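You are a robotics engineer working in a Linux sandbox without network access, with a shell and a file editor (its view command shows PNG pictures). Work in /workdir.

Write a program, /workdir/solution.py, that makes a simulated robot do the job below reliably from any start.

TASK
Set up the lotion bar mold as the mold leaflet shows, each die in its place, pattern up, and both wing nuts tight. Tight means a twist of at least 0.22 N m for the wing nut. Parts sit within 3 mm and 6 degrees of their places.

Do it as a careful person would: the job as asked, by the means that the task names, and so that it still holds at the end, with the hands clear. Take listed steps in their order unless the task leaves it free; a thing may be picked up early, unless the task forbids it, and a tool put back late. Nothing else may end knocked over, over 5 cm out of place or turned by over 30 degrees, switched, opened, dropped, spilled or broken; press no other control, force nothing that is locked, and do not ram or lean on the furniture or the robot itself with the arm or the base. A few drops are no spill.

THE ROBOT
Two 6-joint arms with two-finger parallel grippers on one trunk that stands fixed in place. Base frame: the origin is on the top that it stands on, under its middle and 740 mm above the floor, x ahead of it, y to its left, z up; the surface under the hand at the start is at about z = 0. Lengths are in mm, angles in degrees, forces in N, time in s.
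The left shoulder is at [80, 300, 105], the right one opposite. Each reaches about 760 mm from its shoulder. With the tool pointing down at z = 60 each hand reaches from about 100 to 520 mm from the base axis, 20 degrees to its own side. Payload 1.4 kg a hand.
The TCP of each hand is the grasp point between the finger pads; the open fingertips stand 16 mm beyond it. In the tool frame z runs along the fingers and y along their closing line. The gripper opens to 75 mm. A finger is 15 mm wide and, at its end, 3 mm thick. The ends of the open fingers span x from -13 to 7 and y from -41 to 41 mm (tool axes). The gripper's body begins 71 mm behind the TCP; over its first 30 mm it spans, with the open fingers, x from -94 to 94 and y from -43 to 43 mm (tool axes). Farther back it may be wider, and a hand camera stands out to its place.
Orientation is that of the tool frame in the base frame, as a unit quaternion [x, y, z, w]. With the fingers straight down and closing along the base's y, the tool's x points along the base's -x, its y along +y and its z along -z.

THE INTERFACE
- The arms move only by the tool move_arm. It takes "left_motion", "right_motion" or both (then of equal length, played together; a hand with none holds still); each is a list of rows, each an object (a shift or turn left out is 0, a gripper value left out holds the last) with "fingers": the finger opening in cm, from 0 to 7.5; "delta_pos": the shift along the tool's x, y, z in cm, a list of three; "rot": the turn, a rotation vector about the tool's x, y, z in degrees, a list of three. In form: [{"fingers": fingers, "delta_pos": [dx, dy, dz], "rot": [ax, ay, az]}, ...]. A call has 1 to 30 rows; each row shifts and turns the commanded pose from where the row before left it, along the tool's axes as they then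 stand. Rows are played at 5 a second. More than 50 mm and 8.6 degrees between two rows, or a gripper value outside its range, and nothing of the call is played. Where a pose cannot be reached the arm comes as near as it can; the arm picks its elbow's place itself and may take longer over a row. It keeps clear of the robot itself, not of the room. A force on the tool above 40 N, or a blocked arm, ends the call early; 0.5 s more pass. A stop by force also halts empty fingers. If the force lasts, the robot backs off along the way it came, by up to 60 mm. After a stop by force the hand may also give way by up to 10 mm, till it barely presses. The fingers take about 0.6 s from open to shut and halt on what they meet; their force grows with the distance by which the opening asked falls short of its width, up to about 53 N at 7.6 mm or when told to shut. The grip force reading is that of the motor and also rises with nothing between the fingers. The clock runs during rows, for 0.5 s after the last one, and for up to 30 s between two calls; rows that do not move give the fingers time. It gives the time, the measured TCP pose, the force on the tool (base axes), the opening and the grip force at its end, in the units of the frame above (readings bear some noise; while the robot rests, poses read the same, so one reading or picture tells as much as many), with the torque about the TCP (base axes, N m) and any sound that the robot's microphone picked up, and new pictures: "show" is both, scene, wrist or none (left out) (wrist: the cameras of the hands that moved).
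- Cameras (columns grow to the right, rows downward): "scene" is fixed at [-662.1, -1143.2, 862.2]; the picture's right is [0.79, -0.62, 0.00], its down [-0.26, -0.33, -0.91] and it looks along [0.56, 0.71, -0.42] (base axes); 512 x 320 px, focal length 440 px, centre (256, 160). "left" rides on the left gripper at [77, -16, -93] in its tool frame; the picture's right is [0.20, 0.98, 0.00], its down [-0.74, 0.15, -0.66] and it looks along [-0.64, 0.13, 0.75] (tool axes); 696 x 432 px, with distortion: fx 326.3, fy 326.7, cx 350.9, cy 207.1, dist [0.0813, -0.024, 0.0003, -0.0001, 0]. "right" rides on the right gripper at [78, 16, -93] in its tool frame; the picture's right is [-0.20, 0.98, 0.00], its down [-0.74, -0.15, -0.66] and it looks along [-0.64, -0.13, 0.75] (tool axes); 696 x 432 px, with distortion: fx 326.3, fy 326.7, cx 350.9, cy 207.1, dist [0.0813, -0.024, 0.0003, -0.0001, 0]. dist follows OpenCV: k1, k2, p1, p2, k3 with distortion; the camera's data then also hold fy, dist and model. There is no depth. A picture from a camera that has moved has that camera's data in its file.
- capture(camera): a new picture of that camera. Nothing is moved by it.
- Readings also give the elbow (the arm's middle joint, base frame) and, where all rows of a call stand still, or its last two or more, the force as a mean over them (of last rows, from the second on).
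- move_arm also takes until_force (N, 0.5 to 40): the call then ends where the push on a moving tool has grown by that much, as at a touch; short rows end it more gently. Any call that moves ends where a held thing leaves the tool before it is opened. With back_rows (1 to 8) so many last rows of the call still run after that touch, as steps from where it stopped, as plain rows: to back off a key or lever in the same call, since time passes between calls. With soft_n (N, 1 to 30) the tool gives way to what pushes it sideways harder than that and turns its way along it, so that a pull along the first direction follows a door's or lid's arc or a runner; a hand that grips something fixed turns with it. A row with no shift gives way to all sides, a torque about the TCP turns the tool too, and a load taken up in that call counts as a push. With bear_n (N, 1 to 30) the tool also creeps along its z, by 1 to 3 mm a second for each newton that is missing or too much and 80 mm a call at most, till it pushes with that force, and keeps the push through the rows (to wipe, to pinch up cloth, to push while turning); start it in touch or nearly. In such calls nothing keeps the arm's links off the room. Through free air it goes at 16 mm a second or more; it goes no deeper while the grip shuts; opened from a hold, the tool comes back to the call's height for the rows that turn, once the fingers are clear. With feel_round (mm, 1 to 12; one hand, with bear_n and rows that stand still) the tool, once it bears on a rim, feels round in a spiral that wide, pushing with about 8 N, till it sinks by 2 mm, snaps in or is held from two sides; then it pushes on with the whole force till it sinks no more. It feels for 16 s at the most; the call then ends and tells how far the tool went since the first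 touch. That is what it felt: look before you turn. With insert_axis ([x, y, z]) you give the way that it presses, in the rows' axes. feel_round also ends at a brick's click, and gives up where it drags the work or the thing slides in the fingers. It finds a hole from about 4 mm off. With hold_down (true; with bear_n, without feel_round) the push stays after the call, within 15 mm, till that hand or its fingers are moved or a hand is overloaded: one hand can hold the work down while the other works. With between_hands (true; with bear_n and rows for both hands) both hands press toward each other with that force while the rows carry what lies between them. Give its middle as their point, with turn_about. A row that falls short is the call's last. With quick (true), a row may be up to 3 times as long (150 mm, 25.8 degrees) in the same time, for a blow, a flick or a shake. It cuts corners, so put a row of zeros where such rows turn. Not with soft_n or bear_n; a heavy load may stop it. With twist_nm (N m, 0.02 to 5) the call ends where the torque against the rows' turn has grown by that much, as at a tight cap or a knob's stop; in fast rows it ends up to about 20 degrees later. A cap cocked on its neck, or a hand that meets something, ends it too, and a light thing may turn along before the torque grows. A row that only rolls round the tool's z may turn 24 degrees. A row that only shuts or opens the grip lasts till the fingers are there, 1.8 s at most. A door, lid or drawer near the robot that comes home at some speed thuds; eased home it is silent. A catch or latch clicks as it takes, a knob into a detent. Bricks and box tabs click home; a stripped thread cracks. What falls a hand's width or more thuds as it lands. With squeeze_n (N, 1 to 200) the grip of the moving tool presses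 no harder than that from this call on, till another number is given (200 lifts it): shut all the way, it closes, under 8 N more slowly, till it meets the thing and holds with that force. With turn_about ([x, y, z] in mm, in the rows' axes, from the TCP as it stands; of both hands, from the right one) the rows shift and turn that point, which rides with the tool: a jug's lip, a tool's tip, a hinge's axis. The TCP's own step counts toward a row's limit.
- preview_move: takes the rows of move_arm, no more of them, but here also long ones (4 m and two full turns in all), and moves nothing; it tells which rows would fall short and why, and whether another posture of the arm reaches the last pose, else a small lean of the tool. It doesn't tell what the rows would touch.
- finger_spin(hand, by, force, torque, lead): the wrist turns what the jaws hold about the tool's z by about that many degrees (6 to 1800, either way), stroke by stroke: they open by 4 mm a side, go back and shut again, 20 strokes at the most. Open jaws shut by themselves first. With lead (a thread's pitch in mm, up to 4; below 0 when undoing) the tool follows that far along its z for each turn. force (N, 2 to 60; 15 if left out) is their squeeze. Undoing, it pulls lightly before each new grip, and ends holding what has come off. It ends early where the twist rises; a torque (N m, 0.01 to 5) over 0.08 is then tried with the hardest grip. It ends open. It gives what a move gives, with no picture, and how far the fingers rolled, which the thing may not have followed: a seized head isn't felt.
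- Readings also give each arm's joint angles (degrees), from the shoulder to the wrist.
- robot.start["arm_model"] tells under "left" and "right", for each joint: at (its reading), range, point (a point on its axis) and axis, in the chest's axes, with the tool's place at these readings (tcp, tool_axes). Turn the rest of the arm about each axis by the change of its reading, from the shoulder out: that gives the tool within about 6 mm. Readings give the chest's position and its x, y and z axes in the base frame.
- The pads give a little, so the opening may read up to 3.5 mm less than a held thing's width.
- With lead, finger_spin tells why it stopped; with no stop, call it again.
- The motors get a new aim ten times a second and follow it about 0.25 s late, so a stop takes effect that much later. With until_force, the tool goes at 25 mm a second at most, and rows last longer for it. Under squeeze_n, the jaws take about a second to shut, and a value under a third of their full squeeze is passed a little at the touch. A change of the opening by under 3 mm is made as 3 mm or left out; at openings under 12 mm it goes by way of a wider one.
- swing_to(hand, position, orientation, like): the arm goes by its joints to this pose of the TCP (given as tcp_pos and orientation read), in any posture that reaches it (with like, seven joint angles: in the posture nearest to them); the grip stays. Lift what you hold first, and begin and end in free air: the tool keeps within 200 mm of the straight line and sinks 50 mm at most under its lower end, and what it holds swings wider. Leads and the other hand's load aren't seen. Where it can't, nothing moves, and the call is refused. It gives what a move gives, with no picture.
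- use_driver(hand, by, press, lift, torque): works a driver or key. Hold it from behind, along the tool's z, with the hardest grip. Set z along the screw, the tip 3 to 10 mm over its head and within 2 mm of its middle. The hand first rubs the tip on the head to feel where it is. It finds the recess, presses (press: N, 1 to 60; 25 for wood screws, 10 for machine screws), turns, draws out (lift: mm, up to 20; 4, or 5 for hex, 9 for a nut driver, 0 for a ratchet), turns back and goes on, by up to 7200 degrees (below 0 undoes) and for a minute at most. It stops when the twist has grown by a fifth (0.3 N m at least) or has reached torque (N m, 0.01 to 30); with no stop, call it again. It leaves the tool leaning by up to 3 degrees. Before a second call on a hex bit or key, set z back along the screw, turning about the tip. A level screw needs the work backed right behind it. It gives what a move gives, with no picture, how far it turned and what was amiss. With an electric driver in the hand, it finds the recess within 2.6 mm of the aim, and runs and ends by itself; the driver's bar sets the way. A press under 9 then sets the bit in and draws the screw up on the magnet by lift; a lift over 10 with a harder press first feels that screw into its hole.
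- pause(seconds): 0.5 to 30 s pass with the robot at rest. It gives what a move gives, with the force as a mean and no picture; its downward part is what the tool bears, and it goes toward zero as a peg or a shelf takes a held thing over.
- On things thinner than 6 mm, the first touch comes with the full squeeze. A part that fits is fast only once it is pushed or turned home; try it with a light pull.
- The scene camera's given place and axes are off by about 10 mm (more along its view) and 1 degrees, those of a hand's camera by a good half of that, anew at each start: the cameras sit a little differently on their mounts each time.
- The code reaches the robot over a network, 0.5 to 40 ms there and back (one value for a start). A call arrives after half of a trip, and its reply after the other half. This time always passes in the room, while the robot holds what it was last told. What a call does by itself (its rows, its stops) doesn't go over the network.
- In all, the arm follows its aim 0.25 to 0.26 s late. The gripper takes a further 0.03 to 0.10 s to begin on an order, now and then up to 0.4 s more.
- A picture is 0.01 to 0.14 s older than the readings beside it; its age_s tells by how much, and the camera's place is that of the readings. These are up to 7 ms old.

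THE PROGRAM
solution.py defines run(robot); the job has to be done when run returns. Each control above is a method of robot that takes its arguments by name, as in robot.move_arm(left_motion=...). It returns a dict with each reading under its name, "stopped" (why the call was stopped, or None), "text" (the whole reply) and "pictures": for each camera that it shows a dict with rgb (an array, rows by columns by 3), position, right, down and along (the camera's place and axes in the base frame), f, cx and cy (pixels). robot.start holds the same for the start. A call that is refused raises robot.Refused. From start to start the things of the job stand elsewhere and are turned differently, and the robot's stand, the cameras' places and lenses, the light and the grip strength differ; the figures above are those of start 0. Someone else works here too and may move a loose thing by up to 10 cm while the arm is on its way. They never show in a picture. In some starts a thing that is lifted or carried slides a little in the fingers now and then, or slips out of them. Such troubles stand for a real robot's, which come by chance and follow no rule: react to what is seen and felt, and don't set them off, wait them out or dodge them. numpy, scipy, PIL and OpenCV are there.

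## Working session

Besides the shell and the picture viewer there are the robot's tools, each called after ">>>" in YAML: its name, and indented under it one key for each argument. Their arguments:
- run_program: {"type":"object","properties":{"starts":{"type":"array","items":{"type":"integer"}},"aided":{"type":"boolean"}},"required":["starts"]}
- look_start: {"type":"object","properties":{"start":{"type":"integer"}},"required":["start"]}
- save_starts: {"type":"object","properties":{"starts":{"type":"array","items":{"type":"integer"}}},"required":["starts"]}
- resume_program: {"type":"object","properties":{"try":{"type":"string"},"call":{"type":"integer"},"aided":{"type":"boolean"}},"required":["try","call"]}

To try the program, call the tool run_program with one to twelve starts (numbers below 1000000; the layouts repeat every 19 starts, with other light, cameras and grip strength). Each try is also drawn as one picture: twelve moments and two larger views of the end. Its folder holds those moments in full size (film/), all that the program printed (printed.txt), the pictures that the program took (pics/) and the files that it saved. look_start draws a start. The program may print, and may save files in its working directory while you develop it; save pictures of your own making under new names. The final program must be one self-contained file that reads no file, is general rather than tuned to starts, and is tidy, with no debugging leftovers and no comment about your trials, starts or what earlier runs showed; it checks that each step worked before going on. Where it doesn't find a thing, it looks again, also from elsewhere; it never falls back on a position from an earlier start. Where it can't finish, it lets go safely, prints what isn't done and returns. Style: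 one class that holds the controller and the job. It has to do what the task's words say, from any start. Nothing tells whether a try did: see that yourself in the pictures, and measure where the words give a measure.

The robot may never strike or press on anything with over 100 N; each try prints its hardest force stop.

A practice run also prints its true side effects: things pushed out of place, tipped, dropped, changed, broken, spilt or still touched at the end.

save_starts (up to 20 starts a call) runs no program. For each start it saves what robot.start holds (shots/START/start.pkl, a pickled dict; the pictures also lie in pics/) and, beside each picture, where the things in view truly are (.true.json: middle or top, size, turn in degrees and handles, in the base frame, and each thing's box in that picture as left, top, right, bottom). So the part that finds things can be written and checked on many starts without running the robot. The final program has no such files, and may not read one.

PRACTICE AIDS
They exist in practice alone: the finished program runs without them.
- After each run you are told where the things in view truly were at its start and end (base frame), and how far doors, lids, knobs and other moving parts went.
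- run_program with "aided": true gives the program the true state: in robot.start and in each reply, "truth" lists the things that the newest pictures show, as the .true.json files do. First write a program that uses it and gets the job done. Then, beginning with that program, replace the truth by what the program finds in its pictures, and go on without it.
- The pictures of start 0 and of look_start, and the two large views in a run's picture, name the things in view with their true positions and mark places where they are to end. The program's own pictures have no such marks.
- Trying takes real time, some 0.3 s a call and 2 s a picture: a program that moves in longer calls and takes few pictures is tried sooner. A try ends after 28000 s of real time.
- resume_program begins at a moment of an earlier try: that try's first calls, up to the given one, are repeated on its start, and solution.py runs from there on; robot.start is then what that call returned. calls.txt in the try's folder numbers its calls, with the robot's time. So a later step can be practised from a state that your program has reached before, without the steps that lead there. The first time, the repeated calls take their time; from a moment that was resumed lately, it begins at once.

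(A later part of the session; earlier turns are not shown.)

```bash
cd /workdir; cat src/c_fit.py
```

```text
# ---------------------------------------------------------------- the parts

def prism(polygon, low, high, axes=(0, 1, 2), taper=1.0):
    """A convex polygon (counter-clockwise) drawn out from low to high, where it is smaller by `taper`."""
    polygon = np.array(polygon, float)
    bottom, top = (np.c_[polygon * k, np.full(len(polygon), z)] for z, k in ((low, 1), (high, taper)))
    sides = np.cross(np.roll(bottom, -1, 0) - bottom, top - bottom)
    normals = np.vstack([sides, [0, 0, -1], [0, 0, 1]])
    offsets = np.r_[(sides * bottom).sum(1), -low, high]
    edges = np.concatenate([np.stack(ends, 1) for ends in
                            ((bottom, np.roll(bottom, 1, 0)), (top, np.roll(top, 1, 0)), (bottom, top))])
    return SimpleNamespace(corners=np.vstack([bottom, top])[:, axes], normals=normals[:, axes],
                           offsets=offsets, edges=edges[..., axes])


def box(length, width, low, high, x=0.0, y=0.0):
    return prism(np.array([[-1, -1], [1, -1], [1, 1], [-1, 1]]) * [length / 2, width / 2] + [x, y], low, high)


def cylinder(radius, low, high, x=0.0, taper=1.0):
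    turn = np.arange(16) * np.pi / 8
    return prism(np.c_[np.cos(turn), np.sin(turn)] * radius * 1.013 + [x, 0], low, high, taper=taper)


def part(name, colour, solids, holes=(), period=180, spacing=2.0, face=None, lowest=-1.0):
    """A model of solids less holes, which looks the same again after a turn by `period`.

    It holds points along its edges from the height `lowest` up; `rim` marks those round its top face.
    """
    points, tangents = [], []
    for a, b in np.concatenate([solid.edges for solid in [*solids, *holes]]):
        count = max(1, round(norm(b - a) / spacing))
        points += [a + (k + 0.5) / count * (b - a) for k in range(count)]
        tangents += [(b - a) / norm(b - a)] * count
    points, tangents = np.array(points), np.array(tangents)
    points, tangents = points[points[:, 2] > lowest], tangents[points[:, 2] > lowest]
    corners = np.vstack([solid.corners for solid in solids])
    height = corners[:, 2].max()

    def material(spots):
        solid, hole = (np.any([(spots @ s.normals.T < s.offsets).all(1) for s in group], axis=0) for group in (solids, holes))
        return solid & ~hole

    aside, below = 0.15 * np.cross(tangents, [0, 0, 1]), points - [0, 0, 0.05]
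    rim = (abs(points[:, 2] - (face or height)) < 0.01) & (material(below + aside) != material(below - aside))
    return SimpleNamespace(name=name, kind=name.split()[-1], colour=colour, solids=solids, holes=holes, period=period, points=points,
                           tangents=tangents, rim=rim, corners=corners, height=height,
                           radius=norm(corners[:, :2], axis=1).max())


# The plate's origin is the middle of its top face; its label lies toward -y. All other origins are underneath.
PLATE_TOP, TRAY_TOP, RAIL_TOP, STUD_X, STUD_HEIGHT = 17.0, 5.0, 15.0, 110.0, 68.0
BOSS_HEIGHT, GROOVE_DEPTH, GROOVE_Y = 4.0, 6.0, 23.5
BOSS_X, SLOT_X = (-56.4, 0.0, 56.4), (-84.6, -28.2, 28.2, 84.6)
PLATE = part('plate', 'steel', [box(259.1, 99.4, -0.1, 0)], [box(170, 14, -0.1, 0, y=-40)], 360, 3, lowest=-0.05)
PLATE_OUTLINE = part('plate', 'steel or label', PLATE.solids, spacing=3, lowest=-0.05)
STUDS = part('studs', 'steel', [cylinder(4, 0, STUD_HEIGHT, x) for x in (-STUD_X, STUD_X)])
DIES = {colour: part(colour + ' die', colour, [box(48, 34, 0, 14)]) for colour in ('yellow', 'pink', 'green')}
WALL = part('wall', 'ivory', [box(186.3, 11, 0, 46)], [box(7.2, 4, 0, 46, x, 3.5) for x in SLOT_X], 360, lowest=4)
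DIVIDER = part('divider', 'blue', [box(42.8, 5.9, 0, 40)], lowest=8)
FRAME = part('frame', 'black', [box(250, 58, 0, 8)],
             [box(50.3, 36, 0, 8, x) for x in BOSS_X] + [cylinder(4.8, 0, 8, x) for x in (-STUD_X, STUD_X)],
             spacing=3, lowest=7.9)
WING = np.array([[7, 2], [19.5, 9], [20.5, 18], [18.5, 21], [13, 19], [7, 11.9]])
NUT = part('wing nut', 'yellow',
           [cylinder(9, 0, 12, taper=0.85)] + [prism(wing, -2, 2, (0, 2, 1)) for wing in (WING, WING[::-1] * [-1, 1])],
           [cylinder(4, 0, 12)], face=12)


def covers(model, eye, points):
    """Which of the sight lines from the eye through the points meet the model."""
    def span(solid):
        slope = (points - eye) @ solid.normals.T + 1e-12
        reach = (solid.offsets - solid.normals @ eye) / slope
        return np.where(slope < 0, reach, -np.inf).max(1), np.where(slope > 0, reach, np.inf).min(1)

    gaps = [span(hole) for hole in model.holes]
    hit = np.zeros(len(points), bool)
    for start, end in map(span, model.solids):
        hit |= (end > start) & ~np.any([(a < start + 1e-6) & (b > end - 1e-6) for a, b in gaps], axis=0)
    return hit


def outline(model, eye, with_rim=False):
    """Points of the model's silhouette, their directions along it and out of it, and which are only rim."""
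    aside = np.cross(model.tangents, model.points - eye)
    aside /= norm(aside, axis=1, keepdims=True) + 1e-9
    outward = covers(model, eye, model.points - 0.15 * aside).astype(int) - covers(model, eye, model.points + 0.15 * aside)
    keep = (outward != 0) | (model.rim & with_rim)
    aside[outward < 0] *= -1
    return model.points[keep], np.array([model.tangents[keep], aside[keep]]), outward[keep] == 0


# ---------------------------------------------------------------- finding the parts

def ramp(values, zero, one):
    return np.clip((values - zero) / (one - zero), 0, 1)


def log_colours(view):
    """Logarithms of red over green, of blue over green and of green."""
    logs = np.log(cv2.GaussianBlur(view.light, (0, 0), 0.8) + 0.001)
    return np.dstack([logs[..., 0] - logs[..., 1], logs[..., 2] - logs[..., 1], logs[..., 1]])


def table_colour(views):
    """The commonest dull green, by which the camera's colour cast is taken out."""
    colours = np.vstack([log_colours(view)[view.clear > 0] for view in views])
    counts, reds, blues = np.histogram2d(*colours[:, :2].T, 50, [[-0.85, -0.25], [-0.45, 0.15]])
    blurred = cv2.GaussianBlur(counts, (0, 0), 2)
    blurred *= (blues[None, 1:] - reds[1:, None] > 0) * (blues[None, 1:] + reds[1:, None] < -0.3)
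    red, blue = np.unravel_index(blurred.argmax(), counts.shape)
    return np.median(colours[norm(colours[:, :2] - [reds[red], blues[blue]], axis=1) < 0.1], axis=0)


def membership(view, colour):
    """For each pixel, from 0 to 1, whether it has this colour."""
    if colour in view.members:
        return view.members[colour]
    red, blue, shade = np.moveaxis(view.colours, 2, 0)
    if colour in ('steel', 'ivory'):
        warm = ramp(red - blue, 0.05, 0.16) if colour == 'steel' else ramp(red - blue, 0.12, 0.27)
        member = warm * ramp(red, 0.2, 0.34) * ramp(red - blue, 0.9, 0.65) * ramp(shade, -1.9, -1.4)
    elif colour == 'steel or label':
        member = np.maximum(membership(view, 'steel'), cv2.dilate(ramp(blue - red, 0.12, 0.3), np.ones((3, 3))))
    elif colour == 'table':
        member = ramp(np.hypot(red, blue), 0.24, 0.16)
    elif colour == 'black':
        member = ramp(shade, -1.1, -1.9)
    elif colour == 'blue':
        member = ramp(blue - red, 0.35, 0.95)
    elif colour == 'green':
        member = ramp(blue, -0.2, -0.6) * ramp(red, 0.4, 0.2)
    elif colour == 'pink':
        member = ramp(red, 0.7, 1.05) * ramp(blue, -0.1, 0.1)
    else:
        member = ramp(red - blue, 0.8, 1.7) * ramp(blue, -0.1, -0.4) * ramp(red, 0.2, 0.4)
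    return view.members.setdefault(colour, member.astype(np.float32))


def without(view, things, margin=4):
    """The view with some things, given as (model, pose), struck from its usable pixels."""
    covered = np.zeros(view.clear.shape, np.uint8)
    for model, T in things:
        for solid in model.solids:
            corners = apply(inv(view.camera) @ T, solid.corners)
            if corners[:, 2].max() > 1:
                paint(covered, project(view, corners))
    covered = cv2.dilate(covered, np.ones((2 * margin + 1, 2 * margin + 1)))
    return SimpleNamespace(**{**vars(view), 'clear': view.clear * (1 - covered)})


def fit(view, model, guess, spread, reaches, coloured=True, start=None):
    """Moves a model from a guessed pose, trusted within `spread`, onto its edges in the view."""
    member = membership(view, model.colour)
    stiffness = np.diag(1 / np.array(spread, float) ** 2)
    T = guess if start is None else start
    for reach in reaches:
        seen = inv(view.camera) @ T
        points, directions, crease = outline(model, inv(seen)[:3, 3], reach <= 4)
        pixels, normals, J = image_motion(view, seen, points, directions)
        usable = (sample(view.clear, pixels) > 0.99) & (apply(seen, points)[:, 2] > 10) if len(points) else []
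        if np.sum(usable) < 6:
            return SimpleNamespace(pose=guess, quality=0.0, seen=0.0, information=np.zeros((6, 6)))
        J = J[usable]
        offset, strength = find_edges(view, pixels[usable], normals[usable], reach, member, crease[usable] | (not coloured))
        pull = stiffness @ log_pose(inv(guess) @ T)
        step, slack = np.zeros(6), 0.2 * norm(J[:, :3], axis=1)  # the pixels that 0.2 mm make
        for scale in (0.5, 0.25, 0.15):
            weight = strength / (1 + ((offset - J @ step) / (slack + scale * reach)) ** 2)
            information = J.T * weight @ J
            step = np.linalg.solve(information + stiffness, J.T @ (weight * offset) - pull)
        T = T @ exp_pose(step)
    miss = offset - J @ step
    return SimpleNamespace(pose=T, quality=np.mean((strength > 0) & (abs(miss) < 0.7 + slack)), seen=np.mean(usable),
                           information=information, dbg=(pixels[usable] + normals[usable] * offset[:, None] * (strength > 0)[:, None], strength, miss), dbg2=(points[usable], directions[0][usable], J))


def from_above(view, image, low, high, z, grain):
    """An image of the view laid out on the plane at height z; rows go with y and columns with x."""
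    x, y = (np.arange(a, b, grain) for a, b in zip(low, high))
    plane = np.dstack([*np.meshgrid(x, y), np.full((len(y), len(x)), z)])
    return sample(image, project(view, apply(inv(view.camera), plane)))


def stencil(model, T, eye, z, grain, half):
    """The model's silhouette as it falls on the plane at height z, about the model's own place."""
    image = np.zeros((2 * half + 1, 2 * half + 1), np.float32)
    for solids, value in ((model.solids, 1), (model.holes if model.height < 10 else (), 0)):
        for solid in solids:
            rays = apply(T, solid.corners if value else solid.corners * [1, 1, 0.5]) - eye
            spots = eye[:2] + rays[:, :2] * (z - eye[2]) / rays[:, 2:]
            paint(image, (spots - T[:2, 3]) / grain + half, value)
    return image


def detect(view, model, z, low, high, most=1):
    """Rough poses (score, pose) of a model that stands at height z between the corners low and high."""
    model = PLATE_OUTLINE if model is PLATE else model
    grain = 1.0 if model.radius < 40 else 2.5
    half = int((model.radius + 0.8 * model.height + 10) / grain)
    plane, eye = z + model.height / 2, view.camera[:3, 3]
    low, high = np.array(low) - half * grain, np.array(high) + half * grain
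    evidence = from_above(view, (2 * membership(view, model.colour) - 1) * view.clear, low, high, plane, grain)
    size = int(model.radius / grain) | 1
    found, untried = [], np.ones(evidence[half:-half, half:-half].shape, np.uint8)
    for _ in range(most):
        near, around = (cv2.blur(np.maximum(evidence, 0), (k * size, k * size))[half:-half, half:-half] for k in (1, 3))
        density = (near - around) * untried
        if density.max() < 0.04:
            break
        spot = np.array(np.unravel_index(density.argmax(), density.shape))
        cv2.circle(untried, spot[::-1].tolist(), size, 0, -1)
        step = np.clip(500 / model.radius, 4, 15)
        yaws, window = np.arange(0, 180, step), int(model.radius / grain)
        for _ in range(2):
            a = np.maximum(spot - window, 0)
            area = evidence[a[0]:spot[0] + window + 2 * half + 1, a[1]:spot[1] + window + 2 * half + 1]
            place, results = low + (spot[::-1] + half) * grain, []
            for yaw in yaws:
                inside = stencil(model, pose(*place, z, yaw), eye, plane, grain, half)
                ring = cv2.dilate(inside, np.ones((7, 7))) - inside
                pattern = inside / inside.sum() - ring / ring.sum()
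                _, score, _, at = cv2.minMaxLoc(cv2.matchTemplate(area, pattern, cv2.TM_CCORR))
                results.append((score / 2, yaw, a + at[::-1], inside))
            score, yaw, spot, inside = max(results, key=lambda result: result[0])
            yaws, window = yaw + np.linspace(-step, step, 7), 8
        found.append((score, pose(*(low + (spot[::-1] + half) * grain), z, yaw)))
        taken = evidence[spot[0]:spot[0] + 2 * half + 1, spot[1]:spot[1] + 2 * half + 1]
        taken[(cv2.dilate(inside, np.ones((7, 7))) > 0) & (taken > 0)] = 0
    return found


def settle_fit(view, model, guess, spread):
    """Fits a model from a rough guess; of a plate or wall it also tells which way round it is."""
    near = np.clip(14 * view.focal[0] / norm(guess[:3, 3] - view.camera[:3, 3]), 8, 24)
    rough = fit(view, PLATE_OUTLINE if model is PLATE else model, guess, spread, [near, near * 0.7, near * 0.4, 4])
    ways = [pose()] if model.period == 180 else [pose(), pose(yaw=180)]
    fits = [fit(view, model, guess @ way, spread, [4, 3, 2], start=rough.pose @ way) for way in ways]
    return max(fits, key=lambda result: slot_contrast(view, result.pose) if model is WALL else result.quality)


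def slot_contrast(view, T):
    """How much darker a wall's top is at its slots than beside them."""
    spots = np.array([[[x + dx, 3, WALL.height] for dx in (0, -6.5 * np.sign(x))] for x in SLOT_X])
    pixels = project(view, apply(inv(view.camera) @ T, spots))
    shade = sample(view.colours[..., 2], pixels)
    return ((shade[:, 1] - shade[:, 0]).clip(-0.5, 0.5) * (sample(view.clear, pixels).min(1) > 0.99)).sum()
```

```bash
cd /workdir; cat src/d_ctl.py
```

```text
# ---------------------------------------------------------------- the job

OPEN = 75.0
LOOSE = [30, 30, 20, 4, 4, 8]  # how far a part may be from its guess before the arm is calibrated
LYING = [20, 20, 3, 0.7, 0.7, 8]  # and after, when it rests on something level
# Where the hands look about from: azimuth, radius, height and pitch.
LOOKOUTS = {LEFT: [(-30, 240, 170, 7), (-65, 190, 170, 7), (-30, 150, 170, 9), (35, 150, 170, 9), (35, 250, 170, 7)],
            RIGHT: [(5, 240, 170, 7), (10, 150, 170, 9), (50, 160, 170, 9), (40, 270, 170, 7)]}
PARKING = {LEFT: (10, 230, 150, 4), RIGHT: (0, 230, 150, 4)}
TABLE, GRAIN = ((0, -300), (600, 560)), 4
POLE = 160.0  # from a stud to the point about which the plate turns when that stud is dragged
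# For each kind of part: the TCP's height on it, the tool's turn, its shift toward the camera,
# the width between the fingers and how far they open to take it.
Grip = namedtuple('Grip', 'height turn shift width opening')
GRIPS = {'die': Grip(19, 0, 0, 34, 56), 'wall': Grip(46, 0, 48, 11, 36), 'divider': Grip(43, 0, 4.5, 6, 28),
         'frame': Grip(17, 90, 0, 62.5, OPEN), 'nut': Grip(18, 0, 0, 17, 40)}
TAPS = [(0, 0)] * 2 + [(r * np.cos(2.4 * k), r * np.sin(2.4 * k)) for k, r in enumerate(np.linspace(0.6, 2, 16))]
WORKSPACE = (70, -420), (490, 680)


class MoldJob:
    """Drives the arms and builds the mold. RuntimeError stands for a step that cannot be done."""

    def __init__(self, robot):
        self.robot = robot
        self.reply = robot.start
        hands = LEFT, RIGHT
        self.aim = {hand: read_tool(self.reply, hand) for hand in hands}  # as the motors count it
        self.nominal = {hand: inv(self.aim[hand]) @ read_camera(self.reply['pictures'][hand]) for hand in hands}
        self.errors = {hand: np.zeros(len(ERROR_SPREAD)) for hand in hands}
        self.sightings = {hand: [] for hand in hands}
        self.surveys = {hand: [] for hand in hands}
        self.held = {hand: None for hand in hands}  # (model, its pose in the tool frame)
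        self.mount, self.cast = {}, {}
        self.lookouts = {hand: list(LOOKOUTS[hand]) for hand in hands}
        self.plate = self.room = None
        self.placed = []  # (model, its pose in the plate's frame)

    # ------------------------------------------------------------ moving

    def tool(self, hand):
        return true_pose(hand, read_tool(self.reply, hand), self.errors[hand])

    def aimed(self, hand):
        return true_pose(hand, self.aim[hand], self.errors[hand])

    def gap(self, hand):
        return self.reply[hand + '_finger_gap']

    def joints_for(self, hand, T):
        return inverse_kinematics(hand, motor_pose(hand, T, self.errors[hand]))

    def reaches(self, hand, T, margin=2):
        return joint_margin(self.joints_for(hand, T)) > margin

    def leaned(self, hand, T):
        """The pose, with the fingers tipped outward as far as it takes to reach it."""
        pivot = pose(*T[:3, 3], bearing(hand, T)[0])
        for pitch in range(0, 45, 2):
            tipped = pivot @ tilt(y=-pitch) @ inv(pivot) @ T
            if self.reaches(hand, tipped):
                return tipped
        raise RuntimeError(f'the {hand} hand cannot reach {T[:3, 3].round()}')

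    def play(self, hand, motor_poses, fingers=None, **options):
        """Runs through the poses, one a row. Tells whether all of them were played."""
        for first in range(0, len(motor_poses), 30):
            path = [self.aim[hand]] + motor_poses[first:first + 30]
            steps = [log_pose(inv(a) @ b).round(5) for a, b in zip(path, path[1:])]
            grip = {} if fingers is None else {'fingers': float(np.clip(fingers, 0, OPEN)) / 10}
            rows = [{'delta_pos': (step[:3] / 10).tolist(), 'rot': step[3:].tolist(), **grip} for step in steps]
            self.reply = self.robot.move_arm(**{hand + '_motion': rows}, **options)
            if self.reply['stopped'] or any(key.startswith(hand + ' hand') for key in self.reply):
                self.aim[hand] = read_tool(self.reply, hand)
                return False
            self.aim[hand] = path[-1]
        return True

    def straight(self, hand, *targets, step=20.0, **options):
        """Goes in straight lines through the targets, by `step` mm a row."""
        path = [self.aim[hand]]
        for target in targets:
            start, end = path[-1], motor_pose(hand, target, self.errors[hand])
            change = log_pose(inv(start) @ end)
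            count = int(max(norm(change[:3]) / step, norm(change[3:]) / min(step, 7))) + 1
            path += [start @ exp_pose(change * k / count) for k in range(1, count + 1)]
        return self.play(hand, path[1:], **options)

    def swing(self, hand, target, **options):
        """Goes to the target by the joints, which keeps the wrist's roll within its range."""
        start, end = inverse_kinematics(hand, self.aim[hand]), self.joints_for(hand, target)
        change = abs(end - start)
        count = int(max((change[0] + change[5] + change[4] + abs((end - start)[1:4].sum())) / 7.5,
                        (change[0] + change[1] + change[2]) / 5)) + 1
        return self.play(hand, [forward_kinematics(hand, start + (end - start) * k / count)
                                for k in range(1, count + 1)], **options)

    def travel(self, hand, target, fingers=None):
        """Goes up, across and down to the target, above the studs and whatever else stands about."""
        hanging = 17.0
        if self.held[hand]:
            model, grip = self.held[hand]
            hanging = max(hanging, apply(grip, model.corners)[:, 2].max())
        height = hanging + (100 if hand == LEFT else 75)

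        def above(T):
            return self.leaned(hand, pose(z=max(0, height - T[2, 3])) @ T)

        for _ in range(3):
            here = self.aimed(hand)
            done = here[2, 3] > height - 3 or self.straight(hand, above(here), step=25)
            done = done and self.swing(hand, above(target), fingers=fingers)
            if done and (target[2, 3] >= height or self.straight(hand, target, step=25)):
                return
        raise RuntimeError(f'the {hand} hand is blocked on its way')

    def settle(self, hand, target, within=0.4):
        """Aims off by what the joints lag, till the readings agree with a nearby target."""
        for _ in range(4):
            miss = log_pose(inv(self.tool(hand)) @ target)
            if norm(miss[:3]) < within and norm(miss[3:]) < within:
                break
            self.straight(hand, self.aimed(hand) @ exp_pose(miss), step=10)

    def relax(self, hand):
        """Aims at where the tool is, so that it presses on nothing."""
        self.straight(hand, self.tool(hand), step=10)

    def park(self, hand):
        target = self.leaned(hand, polar_pose(hand, *PARKING[hand]))
        if apart(self.aimed(hand), target) > 5:
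            self.travel(hand, target)

    def set_fingers(self, hand, opening, **options):
        self.play(hand, [self.aim[hand]] * 2, opening, **options)

    # ------------------------------------------------------------ looking

    def look(self, hand):
        picture = self.robot.capture(camera=hand)['pictures'][hand]
        view = develop(picture)
        view.read = read_camera(picture) @ inv(self.nominal[hand])
        mask_gripper(view, self.mount[hand], self.gap(hand))
        if hand in self.cast:
            self.ready(hand, view)
        return view

    def ready(self, hand, view):
        """Gives a view its camera's pose and its colours, by the calibration as it stands."""
        view.camera = self.camera(hand, view.read, self.errors[hand])
        if not hasattr(view, 'colours'):
            view.colours = (log_colours(view) - self.cast[hand]).astype(np.float32)
        return view

    def camera(self, hand, read, errors):
        return true_pose(hand, read, errors) @ exp_pose(errors[11:]) @ self.mount[hand]

    def find_mount(self, hand):
        for lookout in LOOKOUTS[hand]:
            self.travel(hand, self.leaned(hand, polar_pose(hand, *lookout)), OPEN)
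            view = develop(self.robot.capture(camera=hand)['pictures'][hand])
            self.mount[hand], quality = fit_mount(view, self.nominal[hand], self.gap(hand))
            if quality > 0.7:
                return
        raise RuntimeError(f'the {hand} camera does not show the fingers')

    def survey(self, hand, turn=0):
        """Looks over this hand's side of the table, from lookouts that are turned by `turn`."""
        views = []
        for azimuth, *rest in LOOKOUTS[hand]:
            self.travel(hand, self.leaned(hand, polar_pose(hand, azimuth + turn, *rest)), OPEN)
            views.append(self.look(hand))
        self.cast.setdefault(hand, table_colour(views))
        self.surveys[hand] = [self.ready(hand, view) for view in views]

    def candidates(self, view, model, z, region=WORKSPACE, spread=LYING):
        """Good fits of a model that rests at about height z in the view."""
        fits = [settle_fit(view, model, guess, spread)
                for score, guess in detect(view, model, z, *region, most=7) if score > 0.25]
        return [found for found in fits if found.quality > 0.68 and found.seen > 0.45]

    def calibrate(self, hand):
        """Finds the arm's errors from all sightings of things that lay still at a known height."""
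        sightings, count = self.sightings[hand], len(ERROR_SPREAD)
        keys = list(dict.fromkeys(sighting.key for sighting in sightings))
        first = [next(sighting.pose for sighting in sightings if sighting.key == key) for key in keys]
        floor = np.diag([0.4, 0.4, 0.4, 0.12, 0.12, 0.12]) ** 2
        weights = [np.linalg.cholesky(inv(inv(sighting.information + 1e-4 * np.eye(6)) + floor)).T for sighting in sightings]

        def misses(x):
            places = {key: T @ pose(dx, dy, 0, turn) for key, T, (dx, dy, turn) in zip(keys, first, x[count:].reshape(-1, 3))}
            off = np.array([weight @ log_pose(inv(self.camera(hand, sighting.read, x[:count]) @ sighting.seen) @ places[sighting.key])
                            for weight, sighting in zip(weights, sightings)])
            return np.r_[(off / (1 + (off ** 2).sum(1, keepdims=True) / 25) ** 0.25).ravel(), x[:count] / ERROR_SPREAD]

        start = np.r_[self.errors[hand], np.zeros(3 * len(keys))]
        self.errors[hand] = least_squares(misses, start, max_nfev=20).x[:count]
        for view in self.surveys[hand]:
            self.ready(hand, view)

    def study(self, hand, models, z, stations):
        """Looks at things that lie together from several sides, and calibrates the arm on them."""
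        for attempt in range(3):
            if attempt:
                self.survey(hand, 15 * (-1) ** attempt)
            found = [(fitted.quality * fitted.seen, fitted.pose) for view in self.surveys[hand]
                     for model in models for fitted in self.candidates(view, model, z, spread=LOOSE)]
            if not found:
                continue
            places = np.array([T[:2, 3] for _, T in found])
            azimuth, radius = bearing(hand, pose(*np.median(places, axis=0)))
            batch, good = len(self.sightings[hand]), 0
            for turn, shift, *rest in stations:
                self.travel(hand, self.leaned(hand, polar_pose(hand, azimuth + turn, max(radius + shift, 150), *rest)))
                view = self.look(hand)
                self.surveys[hand].append(view)
                before = len(self.sightings[hand])
                for model in models:
                    for fitted in self.candidates(view, model, z, spread=LOOSE)[:1]:
                        self.note(hand, (batch, model.name), view, model, fitted, z)
                if len(self.sightings[hand]) > before:
                    good += 1
                    self.calibrate(hand)
            if good >= len(stations) - 2 and good >= 2:
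                return
        raise RuntimeError(f'the {hand} hand does not find the {models[0].name}')

    def note(self, hand, name, view, model, fitted, z):
        """Keeps a sighting; a thing that has been moved since counts as another thing."""
        key, T, information = (name, len(self.sightings[hand])), fitted.pose, fitted.information
        for earlier in self.sightings[hand]:
            turn = wrap(yaw_of(T) - yaw_of(earlier.pose))
            if earlier.key[0] == name and apart(T, earlier.pose) < 25 and abs(wrap(turn, model.period)) < 8:
                key = earlier.key
                if abs(turn) > 90:
                    flip = np.diag([-1, -1, 1, -1, -1, 1])
                    T, information = T @ pose(yaw=180), flip @ information @ flip
                break
        self.sightings[hand].append(SimpleNamespace(key=key, read=view.read, seen=inv(view.camera) @ T,
                                                    information=information, pose=level(T, z)))

    def get_bearings(self):
        for hand in RIGHT, LEFT:
            self.find_mount(hand)
            self.survey(hand)
        self.study(RIGHT, list(DIES.values()), TRAY_TOP,
                   [(0, -20, 120, 0, 0), (15, 20, 80, 0, 70), (-15, 20, 80, 0, -70), (0, 10, 70, 0, 0), (0, -60, 120, 20, 0)])
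        self.park(RIGHT)
        self.study(LEFT, [FRAME], RAIL_TOP, [(0, -60, 130, 6, 0), (0, -20, 90, 0, 30), (0, -10, 90, 0, -30)])
        self.study(LEFT, [PLATE], PLATE_TOP,
                   [(0, 0, 135, 0, 0), (0, -20, 125, 0, 80), (0, -20, 125, 0, -80), (0, -70, 170, 18, 0), (-15, 20, 120, 0, 30), (15, -40, 120, 0, -30)])
        last = self.sightings[LEFT][-1]
        self.plate = level(self.camera(LEFT, last.read, self.errors[LEFT]) @ last.seen, PLATE_TOP)
        self.map_table()

    def map_table(self):
        """Maps how far each spot is from all that is not bare table, leaving out the plate."""
        bare = seen = 0.01
        for view in self.surveys[LEFT] + self.surveys[RIGHT]:
            bare += from_above(view, membership(view, 'table') * view.clear, *TABLE, 0, GRAIN)
            seen += from_above(view, view.clear, *TABLE, 0, GRAIN)
        free = cv2.medianBlur(((bare > 0.35 * seen) & (seen > 0.5)).astype(np.uint8), 5)
        paint(free, (apply(self.plate, PLATE.corners * [1.15, 1.5, 1])[:, :2] - TABLE[0]) / GRAIN)
        self.room = cv2.distanceTransform(np.pad(free, 1), cv2.DIST_L2, 5)[1:-1, 1:-1] * GRAIN

    def room_at(self, points):
        return sample(self.room, (np.reshape(points, (-1, 3))[:, :2] - TABLE[0]) / GRAIN)
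```

```bash
cd /workdir; cat src/e_job.py
```

```text
    # ------------------------------------------------------------ the plate

    def built(self):
        """The things on the plate, as (model, pose)."""
        return [(STUDS, self.plate)] + [(model, self.plate @ seat) for model, seat in self.placed]

    def in_hand(self, hand, view):
        """What the hand holds, as a list of (model, pose) at the time of the view."""
        if not self.held[hand]:
            return []
        model, grip = self.held[hand]
        return [(model, view.camera @ inv(self.mount[hand]) @ grip)]

    def follow_plate(self, view):
        """Fits the plate near where it was. Tells whether it is there."""
        view = without(view, self.built() + self.in_hand(LEFT, view))
        fitted = fit(view, PLATE, level(self.plate, PLATE_TOP), [5, 5, 0.7, 0.3, 0.3, 3], [8, 4, 3, 2, 2])
        say('   plate', round(fitted.quality, 2), round(fitted.seen, 2), log_pose(inv(self.plate) @ fitted.pose))
        if fitted.quality > 0.75 and fitted.seen > 0.15:
            self.plate = fitted.pose
            return True
        return False

    def find_plate(self):
        """Looks at the whole plate from above, wherever it has got to."""
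        for turn, shift in [(0, -20), (0, -60), (15, -20), (-15, -20), (0, 30), (0, -110)]:
            azimuth, radius = bearing(LEFT, self.plate)
            self.travel(LEFT, self.leaned(LEFT, polar_pose(LEFT, azimuth + turn, max(radius + shift, 160), 150, 4)))
            view = self.look(LEFT)
            if self.follow_plate(view):
                return
            view = without(view, self.in_hand(LEFT, view))
            centre = self.plate[:2, 3]
            for score, guess in detect(view, PLATE, PLATE_TOP, centre - 130, centre + 130, most=2):
                fitted = settle_fit(view, PLATE, guess, LYING)
                say('   plate sought', score, fitted.quality, fitted.seen, fitted.pose[:3, 3], yaw_of(fitted.pose))
                if fitted.quality > 0.8 and fitted.seen > 0.4:
                    self.plate = fitted.pose
                    return
        raise RuntimeError('the plate is not to be found')

    @staticmethod
    def awkwardness(plate):
        """How far the plate is from lying across the left arm, with both studs in easy reach."""
        azimuth, radius = bearing(LEFT, plate)
        return (max(0, abs(wrap(yaw_of(plate) - azimuth - 90, 180)) - 6) + max(0, radius - 315, 250 - radius) / 2.5
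                + 2 * max(0, -38 - azimuth))

    def plan_drag(self):
        """The best straight drag by one stud, as tool poses. The plate trails like a cart on a pole."""
        height = max([0] + [seat[2, 3] + model.height for model, seat in self.placed]) + 20
        plans = []
        for side, heading in product((0, 180), range(-110, 111, 10)):
            stud = level(self.plate, PLATE_TOP) @ pose(yaw=side) @ pose(STUD_X)
            step, path = (stud @ pose(yaw=heading))[:2, 0] * 10, [stud]
            for count in range(1, 21):
                swerve = np.degrees((path[-1][:2, 1] @ step) / POLE)
                path.append(pose(*step) @ path[-1] @ pose(yaw=swerve))
                plate = path[-1] @ pose(-STUD_X)
                if self.room_at(apply(plate, PLATE_OUTLINE.points[::4])).min() < min(3 * count, 12):
                    break
                plans.append((self.awkwardness(plate) + 0.1 * count, path[:]))
        for _, path in sorted(plans, key=lambda plan: plan[0]):
            for roll in sorted(range(0, 360, 30), key=lambda roll: abs(self.joints_for(LEFT, path[len(path) // 2] @ pose(yaw=roll) @ DOWN)[5])):
                poses = [T @ pose(0, 0, height, roll) @ DOWN for T in path]
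                if all(self.reaches(LEFT, T, 6) for T in (poses[0], poses[-1], poses[len(path) // 2])):
                    return poses
                break
        raise RuntimeError('there is no room to move the plate')

    def set_plate(self):
        """Drags the plate by its studs till the left arm can do every step on it."""
        for _ in range(7):
            if self.awkwardness(self.plate) < 9:
                return
            poses, before = self.plan_drag(), self.plate
            self.travel(LEFT, self.leaned(LEFT, pose(z=PLATE_TOP + STUD_HEIGHT + 25 - poses[0][2, 3]) @ poses[0]), 50)
            if self.follow_plate(self.look(LEFT)) and self.straight(LEFT, poses[0], step=15):
                self.set_fingers(LEFT, 0)
                if self.gap(LEFT) > 3:
                    self.straight(LEFT, *poses[1:], step=8)
                    state(self, LEFT, poses[-1], 'dragged')
                    for _ in range(2):
                        lag = poses[-1][:2, 3] - self.tool(LEFT)[:2, 3]
                        self.straight(LEFT, pose(*lag) @ self.aimed(LEFT), step=8)
                        state(self, LEFT, poses[-1], 'dragged')
                    self.plate = level(poses[-1] @ inv(poses[0]) @ before, PLATE_TOP)
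                    self.relax(LEFT)
                self.set_fingers(LEFT, 50)
            say('planned', self.plate[:3, 3], yaw_of(self.plate), self.awkwardness(self.plate))
            self.find_plate()
            say('found', self.plate[:3, 3], yaw_of(self.plate), self.awkwardness(self.plate))
        raise RuntimeError('the plate cannot be brought within reach')

    # ------------------------------------------------------------ fetching parts

    @staticmethod
    def rest_height(view, model, T):
        """The height of what a loose part stands on: the table, or else its tray."""
        turn = np.arange(36) * np.pi / 18
        ring = apply(level(T, 0), np.c_[np.cos(turn), np.sin(turn), 0 * turn] * (abs(model.corners).max(0) + 10))
        pixels = project(view, apply(inv(view.camera), ring))
        if sample(membership(view, 'table') * view.clear, pixels).sum() > 0.45 * sample(view.clear, pixels).sum():
            return 0.0
        return RAIL_TOP if model is FRAME else TRAY_TOP

    def spot(self, hand, view, model, region=WORKSPACE):
        """The poses of the loose parts of this kind that stand upright in the view."""
        view = without(view, self.built() + [(PLATE, self.plate)])
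        poses = []
        for rough in self.candidates(view, model, RAIL_TOP if model is FRAME else TRAY_TOP / 2, region):
            guess = level(rough.pose, self.rest_height(view, model, rough.pose))
            fitted = fit(view, model, guess, [8, 8, 1, 0.5, 0.5, 5], [4, 3, 2], start=rough.pose)
            say('   spot', model.name, round(fitted.quality, 2), round(fitted.seen, 2), rough.pose[:3, 3], fitted.pose[:3, 3], round(yaw_of(fitted.pose), 1))
            if fitted.quality > 0.68:
                poses.append(level(fitted.pose, guess[2, 3]))
        return poses

    def search(self, model):
        """Looks for a loose part from lookout after lookout, the last good one first."""
        hands = (LEFT, RIGHT) if model in (WALL, FRAME) else (RIGHT, LEFT)
        for turn, hand in product((0, 15, -15), hands):
            self.park(OTHER[hand])
            for lookout in self.lookouts[hand]:
                self.travel(hand, self.leaned(hand, polar_pose(hand, lookout[0] + turn, *lookout[1:])), OPEN)
                poses = self.spot(hand, self.look(hand), model)
                if poses:
                    self.lookouts[hand].sort(key=lambda other: other != lookout)
                    return min(poses, key=lambda T: bearing(hand, T)[1])
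        raise RuntimeError(f'no {model.name} is to be found')

    def plan_grip(self, hand, model, T, seat=None):
        """The tool's pose in the part's frame for taking it at T, and for the seat if one is given."""
        height, turn, shift = GRIPS[model.kind][:3]
        pitches = (0,) if model is WALL else (0, 6, -6, 12, -12, 18, -18, 24, -24)
        for pitch in pitches:
            options = []
            for flip in (0, 180):
                grip = pose(0, 0, height, turn + flip) @ DOWN @ pose(shift) @ tilt(y=pitch)
                margin = min(joint_margin(self.joints_for(hand, pose(z=z) @ T @ grip)) for z in (0, 25))
                if seat is not None:
                    margin = min(margin, max(joint_margin(self.joints_for(hand, way @ grip)) for way in self.ways(model, seat)))
                options.append((margin, grip))
            margin, grip = max(options, key=lambda option: option[0])
            if margin > 4:
                return grip
        return None

    def ways(self, model, seat, lift=0):
        """The poses that a part may have at its seat, `lift` above it."""
        return [self.plate @ seat @ pose(z=lift, yaw=turn) for turn in range(0, 360, model.period)]

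    def refit_held(self, hand, view, spread=(3, 0.4, 1.5, 0.5, 3, 0.7)):
        """Fits the held part in the tool frame. Tells whether it is there."""
        model, grip = self.held[hand]
        tool = view.camera @ inv(self.mount[hand])
        axes = np.abs(grip[:3, :3]).round().T
        spread = np.r_[axes @ spread[:3], axes @ spread[3:]]
        fitted = fit(view, model, tool @ grip, spread, [12, 8, 4, 3, 2, 2])
        say('   held', round(fitted.quality, 2), round(fitted.seen, 2), log_pose(inv(tool) @ fitted.pose @ inv(grip)), self.gap(hand))
        if fitted.quality > 0.6:
            self.held[hand] = model, inv(tool) @ fitted.pose
        return fitted.quality > 0.6

    def pick(self, hand, model, T, seat=None):
        """Takes the part that was seen at T. Tells whether the hand now holds it."""
        width, opening = GRIPS[model.kind][3:]
        self.park(OTHER[hand])
        for _ in range(4):
            grip = self.plan_grip(hand, model, T, seat)
            if grip is None:
                return False
            above = self.leaned(hand, pose(z=model.height + 35 - grip[2, 3]) @ T @ grip)
            self.travel(hand, above, OPEN)
            poses = self.spot(hand, self.look(hand), model, (T[:2, 3] - 120, T[:2, 3] + 120))
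            if not poses:
                return False
            seen = min(poses, key=lambda other: apart(other, T))
            if model.period == 180 and seen[:2, 0] @ T[:2, 0] < 0:
                seen = seen @ pose(yaw=180)
            moved, T = apart(seen, T) > 8 or abs(wrap(yaw_of(seen) - yaw_of(T))) > 6, seen
            if not moved:
                break
        else:
            return False
        self.straight(hand, pose(z=model.height + 21 - grip[2, 3]) @ T @ grip, step=10, fingers=opening)
        self.straight(hand, T @ grip, step=10)
        self.settle(hand, T @ grip, 0.7)
        state(self, hand, T @ grip, 'at part')
        self.set_fingers(hand, 0)
        state(self, hand, T @ grip, 'gripped')
        if abs(self.gap(hand) - width) < 3:
            self.held[hand] = model, inv(grip)
            self.straight(hand, pose(z=22) @ T @ grip, step=8)
            if self.refit_held(hand, self.look(hand)):
                return True
            self.straight(hand, T @ grip, step=8)
        self.release(hand, opening)
        return False

    def release(self, hand, opening):
        """Opens the fingers and draws them off what they held."""
        self.set_fingers(hand, opening)
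        self.held[hand] = None
        self.straight(hand, self.aimed(hand) @ pose(z=-22), step=10)

    def handover_spot(self, model):
        """Where and how the right hand can set its part down on bare table for the left hand."""
        grip, options = inv(self.held[RIGHT][1]), []
        studs = apply(self.plate, [[-STUD_X, 0, 0], [STUD_X, 0, 0]])[:, :2]
        for x, y in product(range(110, 380, 20), range(-100, 121, 20)):
            along, across = abs(apply(inv(self.plate), [x, y, 0])[:2]) - [130, 50]
            room = min(self.room_at([x, y, 0])[0], np.hypot(max(along, 0), max(across, 0)),
                       norm(studs - [x, y], axis=1).min() - 45, 65)
            reach = max(bearing(hand, pose(x, y))[1] for hand in (LEFT, RIGHT))
            options.append((max(reach - 360, 0) / 4 + reach / 100 - room, x, y))
        for _, x, y in sorted(options)[:40]:
            for turn in (0, 20, -20, 40, -40):
                T = pose(x, y, 0, bearing(RIGHT, pose(x, y))[0] + turn - yaw_of(level(grip @ DOWN)))
                if self.reaches(RIGHT, T @ grip) and self.plan_grip(LEFT, model, T) is not None:
                    return T
        raise RuntimeError(f'there is no room to hand the {model.name} over')

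    def hand_over(self, model):
        """Sets the right hand's part down within reach of the left hand, and tells where."""
        T = self.handover_spot(model)
        self.travel(RIGHT, self.leaned(RIGHT, pose(z=20) @ T @ inv(self.held[RIGHT][1])))
        self.refit_held(RIGHT, self.look(RIGHT))
        target = T @ inv(self.held[RIGHT][1])
        self.straight(RIGHT, pose(z=4) @ target, step=10)
        self.settle(RIGHT, pose(z=4) @ target, 0.7)
        self.straight(RIGHT, pose(z=-5) @ self.aimed(RIGHT), step=2.5)
        state(self, RIGHT, target, 'set down')
        self.release(RIGHT, GRIPS[model.kind].opening)
        return T

    def fetch(self, model, seat):
        """Gets a part into the left hand."""
        for _ in range(6):
            T = self.search(model)
            if self.plan_grip(LEFT, model, T, seat) is None or bearing(LEFT, T)[1] > 400 and model is not FRAME:
                if not self.pick(RIGHT, model, T):
                    continue
                T = self.hand_over(model)
            if self.pick(LEFT, model, T, seat):
                return
        raise RuntimeError(f'the {model.name} cannot be picked up')

    # ------------------------------------------------------------ fitting parts

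    def measure(self, seat):
        """Where the held part is from its seat, in the plate's axes, as the camera shows it."""
        view = self.look(LEFT)
        self.refit_held(LEFT, view)
        self.follow_plate(view)
        return log_pose(inv(self.plate @ pose(*seat[:3, 3])) @ self.in_hand(LEFT, view)[0][1] @ inv(pose(yaw=yaw_of(seat))))

    def corrected(self, aim, seat, change):
        """An aim that moves the held part by `change` more, in the plate's axes and about its own origin."""
        origin = pose(*(aim @ self.held[LEFT][1])[:3, 3], yaw_of(self.plate))
        return origin @ exp_pose(change) @ inv(origin) @ aim

    def line_up(self, seat, lift, aside=0.0):
        """Brings the held part over its seat. Gives the seat, turned as the part is."""
        model, grip = self.held[LEFT]
        way = max(self.ways(model, seat), key=lambda T: joint_margin(self.joints_for(LEFT, T @ inv(grip))))
        seat = inv(self.plate) @ way
        self.travel(LEFT, self.leaned(LEFT, self.plate @ pose(0, aside, lift + 18) @ seat @ inv(grip)))
        for _ in range(2):
            miss = self.measure(seat)
            say('  miss', miss)
            self.straight(LEFT, self.corrected(self.aimed(LEFT), seat, [0, aside, lift, 0, 0, 0] - miss), step=6)
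        return seat

    def insert(self, seat, rim, aside=0.0):
        """Taps the held part on the rim round its seat till it goes in, and pushes it home."""
        model = self.held[LEFT][0]
        seat = self.line_up(seat, rim + 3, aside)
        aim = self.corrected(self.aimed(LEFT), seat, [0, 0, rim - 4.5, 0, 0, 0] - self.measure(seat))
        for dx, dy in TAPS:
            self.straight(LEFT, pose(z=7) @ aim, aim, step=3)
            miss = self.measure(seat)
            say('  tap', (dx, dy), miss, self.reply['left_contact_force'][2])
            if apply(exp_pose(miss), apply(pose(yaw=yaw_of(seat)), model.corners * [1, 1, 0]))[:, 2].max() < rim - 2:
                break
            self.straight(LEFT, pose(z=7) @ aim)
            aim = self.corrected(aim, seat, (np.array([dx, dy, 0, 0, 0, 0]) - miss) * [0.8, 0.8, 0, 0.6, 0.6, 0.8])
        else:
            return False
        self.straight(LEFT, pose(z=-miss[2] - 2) @ self.tool(LEFT), step=5)
        miss = self.measure(seat)
        say('  home', miss, self.reply['left_contact_force'])
        self.straight(LEFT, pose(z=-0.5) @ self.tool(LEFT))
        self.release(LEFT, GRIPS[model.kind].width + 8)
        self.placed.append((model, seat))
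        return True

    def steps(self, colours):
        """The parts in the leaflet's order: model, seat, height of the rim round it, and room to keep aside."""
        return ([(DIES[colour], pose(x), BOSS_HEIGHT, 0) for colour, x in zip(colours, BOSS_X)]
                + [(WALL, pose(0, side * GROOVE_Y, -GROOVE_DEPTH, 90 + 90 * side), GROOVE_DEPTH, 2.5 * side) for side in (-1, 1)]
                + [(DIVIDER, pose(x, yaw=90), DIVIDER.height, 0) for x in SLOT_X]
                + [(FRAME, pose(z=DIVIDER.height), STUD_HEIGHT - DIVIDER.height, 0)])
```

```bash
cd /workdir; cat dev/hook.py dev/rp.py dev/lg.sh dev/x1.py dev/x2.py; ls runs | tail -12; ls runs/025_start20 runs/024_start20 runs/023_start20 | head -60; du -sh runs; df -h . | tail -1
```

```text
# ======== dev hooks
import pickle as _pk, time as _time
class Tap:
    """logs every call and reply"""
    def __init__(s, robot):
        s._r = robot; s.start = robot.start; s.Refused = robot.Refused; s.n = 0; s.tag = ''; s.extra = None; s.truth = []
        s.f = open('log.pk', 'wb'); s.put('start', {}, robot.start)
    def put(s, name, kw, rep):
        d = {k: v for k, v in rep.items() if k not in ('pictures', 'arm_model')}
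        d['pictures'] = {c: {**p, 'rgb': cv2.imencode('.png', p['rgb'])[1]} for c, p in rep.get('pictures', {}).items() if c != 'scene'}
        d.update(call=name, kw=kw, n=s.n, tag=s.tag); _pk.dump(d, s.f); s.f.flush()
    def __getattr__(s, name):
        def f(**kw):
            rep = getattr(s._r, name)(**kw); s.n += 1; s.truth = rep.get('truth', getattr(s, 'truth', []) if 'truth' in vars(s) else []); s.put(name, kw, rep); return rep
        return f

import glob as _glob, os as _os, traceback as _tb
np.set_printoptions(suppress=True, linewidth=200, precision=2)
_LOG = open('dev.txt', 'a') if _os.path.basename(_os.getcwd()) not in ('dev', 'workdir', 'src') else None
def say(*a):
    print(*a, file=_LOG, flush=True)
def _models():
    return {m.name: m for m in [PLATE, WALL, FRAME, DIVIDER, NUT, STUDS, *DIES.values()]}
class _P(_pk.Pickler):
    def persistent_id(s, o):
        return o.name if isinstance(o, SimpleNamespace) and hasattr(o, 'solids') else None
class _U(_pk.Unpickler):
    def persistent_load(s, n): return _models()[n]
def checkpoint(job, name, keep_views=True):
    d = {k: v for k, v in vars(job).items() if k not in ('robot', 'reply')}
    for h in d['surveys']:
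        for v in d['surveys'][h]: v.members = {}
    if not keep_views: d['surveys'] = {h: [] for h in d['surveys']}
    _P(open(f'ck_{job.robot.n}_{name}.pkl', 'wb')).dump((job.robot.n, d)); say('CHECKPOINT', job.robot.n, name, 't', job.reply['time'])
def restore(robot, path):
    job = MoldJob.__new__(MoldJob); job.robot = robot; robot.n, d = _U(open(_glob.glob('/workdir/runs/' + path)[0], 'rb')).load(); vars(job).update(d)
    job.reply = robot.pause(seconds=0.5); return job
def truths(job, name):
    return [(t['centre'], t['yaw'], t['tilt'], t['foot_top_z']) for t in job.robot.truth if name in t['name']]
def state(job, h, T=None, note=''):
    r = job.reply; t = job.tool(h)
    say(note, 'n', job.robot.n, 'pos', t[:3, 3], 'lag', (log_pose(inv(T) @ t) if T is not None else log_pose(inv(job.aimed(h)) @ t)), 'F', np.array(r[h + '_contact_force']), 'M', np.array(r[h + '_ft_torque']), 'gap', r[h + '_finger_gap'], r[h + '_grip_force'], r['stopped'] or '')
def guarded(f):
    def run(robot):
        try: f(Tap(robot))
        except Exception: say(_tb.format_exc()); print('FAILED')
    return run
def draw(view, things, name, sc=2, crop=None):
    im = cv2.resize((255 * np.clip(view.light, 0, 1) ** .42).astype(np.uint8), None, fx=sc, fy=sc, interpolation=cv2.INTER_CUBIC)
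    for m, T in things:
        S = inv(view.camera) @ T
        for a in project(view, apply(S, outline(m, inv(S)[:3, 3], True)[0])):
            x, y = np.round((a + .5) * sc - .5).astype(int)
            if x >= 0 and y >= 0: im[y:y + 2, x:x + 2] = (255, 0, 255)
    cv2.imwrite(name + '.png', im[::-1, ::-1, ::-1])
_look = MoldJob.look
def _snap_look(job, hand):
    view = _look(job, hand); view.n = job.robot.n
    if _LOG:
        d = {k: v for k, v in vars(job).items() if k in ('held', 'plate', 'placed', 'errors', 'mount', 'cast', 'nominal', 'aim')}
        d['reply'] = {k: v for k, v in job.reply.items() if k not in ('pictures', 'arm_model')}
        with open('snap.pk', 'ab') as f: _P(f).dump((job.robot.n, hand, d))
    return view
MoldJob.look = _snap_look
import glob,os
os.chdir('/workdir/dev')
exec(''.join(open(f).read() for f in sorted(glob.glob('/workdir/src/[a-y]_*.py')))+open('hook.py').read())
from dv import *
def snaps(run):
    out=[]
    with open(f'/workdir/runs/{run}/snap.pk','rb') as f:
        while True:
            try: out.append(_U(f).load())
            except EOFError: return out
_L={}
def replay(run,s):
    n,h,d=s
    if run not in _L: _L.clear(); _L[run]={x['n']:x for x in logs(run) if x['call']=='capture'}
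    job=MoldJob.__new__(MoldJob); vars(job).update(d); job.held=dict(job.held); rep=dec(_L[run][n])
    job.robot=SimpleNamespace(capture=lambda camera:rep,n=n,truth=rep.get('truth',[])); return job,h,job.look(h)
def show(v,fits=(),sc=1,models=(),g=.42):
    im=cv2.resize((255*np.clip(v.light,0,1)**g).astype(np.uint8),None,fx=sc,fy=sc,interpolation=cv2.INTER_CUBIC)
    def dot(a,c):
        x,y=np.round((a+.5)*sc-.5).astype(int)
        if x>=0 and y>=0: im[y:y+2,x:x+2]=c
    for m,T in models:
        S=inv(v.camera)@T
        for a in project(v,apply(S,outline(m,inv(S)[:3,3])[0])): dot(a,(255,0,255))
    for f in fits:
        if hasattr(f,'dbg'):
            for a,s,e in zip(*f.dbg): dot(a,(0,0,255) if s<=0 else (0,255,0) if abs(e)<.5 else (255,255,0) if abs(e)<1 else (255,0,0))
    return im
def crop(im,v,T,sc,w,h,at=(0,0,0)):
    u=(project(v,apply(inv(v.camera)@T,at))*sc).astype(int); return cv2.copyMakeBorder(im,h,h,w,w,0)[u[1]:u[1]+2*h,u[0]:u[0]+2*w]
FITS=[]
_fit=fit
def fit(*a,**k):
    r=_fit(*a,**k); FITS.append(r); return r
#!/bin/sh
# condensed log
grep -v "^   held\|^   plate\|^at part\|^gripped\|spot\|^set down\|  miss\|^CHECKPOINT.*got" "$@" | sed 's/np.float64//g; s/\(\.[0-9][0-9]\)[0-9]*/\1/g' | cut -c1-130
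@guarded
def run(robot):
    job = MoldJob(robot); job.get_bearings(); h = LEFT
    job.set_plate()
    checkpoint(job, 'plate', False)
    for i, (model, seat, rim, aside) in enumerate(job.steps(['yellow', 'pink', 'green'])):
        say('=====', model.name, i)
        job.fetch(model, seat); checkpoint(job, f'got{i}', False)
        if not job.insert(seat, rim, aside): say('NOT IN'); return
        checkpoint(job, f'in{i}', False)
@guarded
def run(robot):
    job = restore(robot, '023_start20/ck_544_lined.pkl'); h = LEFT
    nut = lambda: [t for t in truths(job, 'nut') if t[0][2] > 40]
    def rolls(A, angles, dz=0): return [motor_pose(h, A @ pose(z=dz * (k + 1) / len(angles), yaw=a), job.errors[h]) for k, a in enumerate(angles)]
    def st(note):
        r = job.reply; T = inv(job.plate) @ job.tool(h); say(note, T[:3, 3], round(yaw_of(T), 1), 'F', r['left_contact_force'], 'M', r['left_ft_torque'][2], 'gap', job.gap(h), r['stopped'] or '', nut())
    A = job.aimed(h); st('hover')
    job.play(h, rolls(A, np.linspace(0, -40, 6)[1:])); A = job.aimed(h); st('wound')
    for k in range(4): job.straight(h, pose(z=-2.2) @ job.aimed(h), step=2); job.look(h); st('down')
    for k in range(3):
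        job.play(h, rolls(job.aimed(h), np.linspace(0, 60, 9)[1:], 0.2)); job.look(h); st('turn')
    job.straight(h, pose(z=5) @ job.aimed(h), step=2); job.look(h); st('pull')
    job.straight(h, pose(z=-3) @ job.aimed(h), step=2); st('back')
    job.held[h] = None
    for k in range(5):
        B = job.aimed(h); job.set_fingers(h, 52)
        job.play(h, rolls(B, np.linspace(0, -180, 9)[1:]), quick=True); job.look(h); st('rewound')
        job.set_fingers(h, 0); pass
        job.play(h, rolls(job.aimed(h), np.linspace(0, 180, 9)[1:], 0.625), quick=True); st('turned')
    checkpoint(job, 'six', False)
014_start19
015_start19
016_start19
017_start20
018_start20
019_start20
020_start20
021_start20
022_start20
023_start20
024_start20
025_start20
runs/023_start20:
calls.txt
ck_537_nut.pkl
ck_544_lined.pkl
dev.txt
film
film.png
log.pk
pics
printed.txt
snap.pk
solution.py

runs/024_start20:
calls.txt
ck_587_six.pkl
dev.txt
film
film.png
log.pk
pics
printed.txt
snap.pk
solution.py

runs/025_start20:
calls.txt
ck_588_six.pkl
dev.txt
film
film.png
log.pk
pics
printed.txt
snap.pk
solution.py
1.3G	runs
/dev/vda        252G  3.0G   79G   4% /
```

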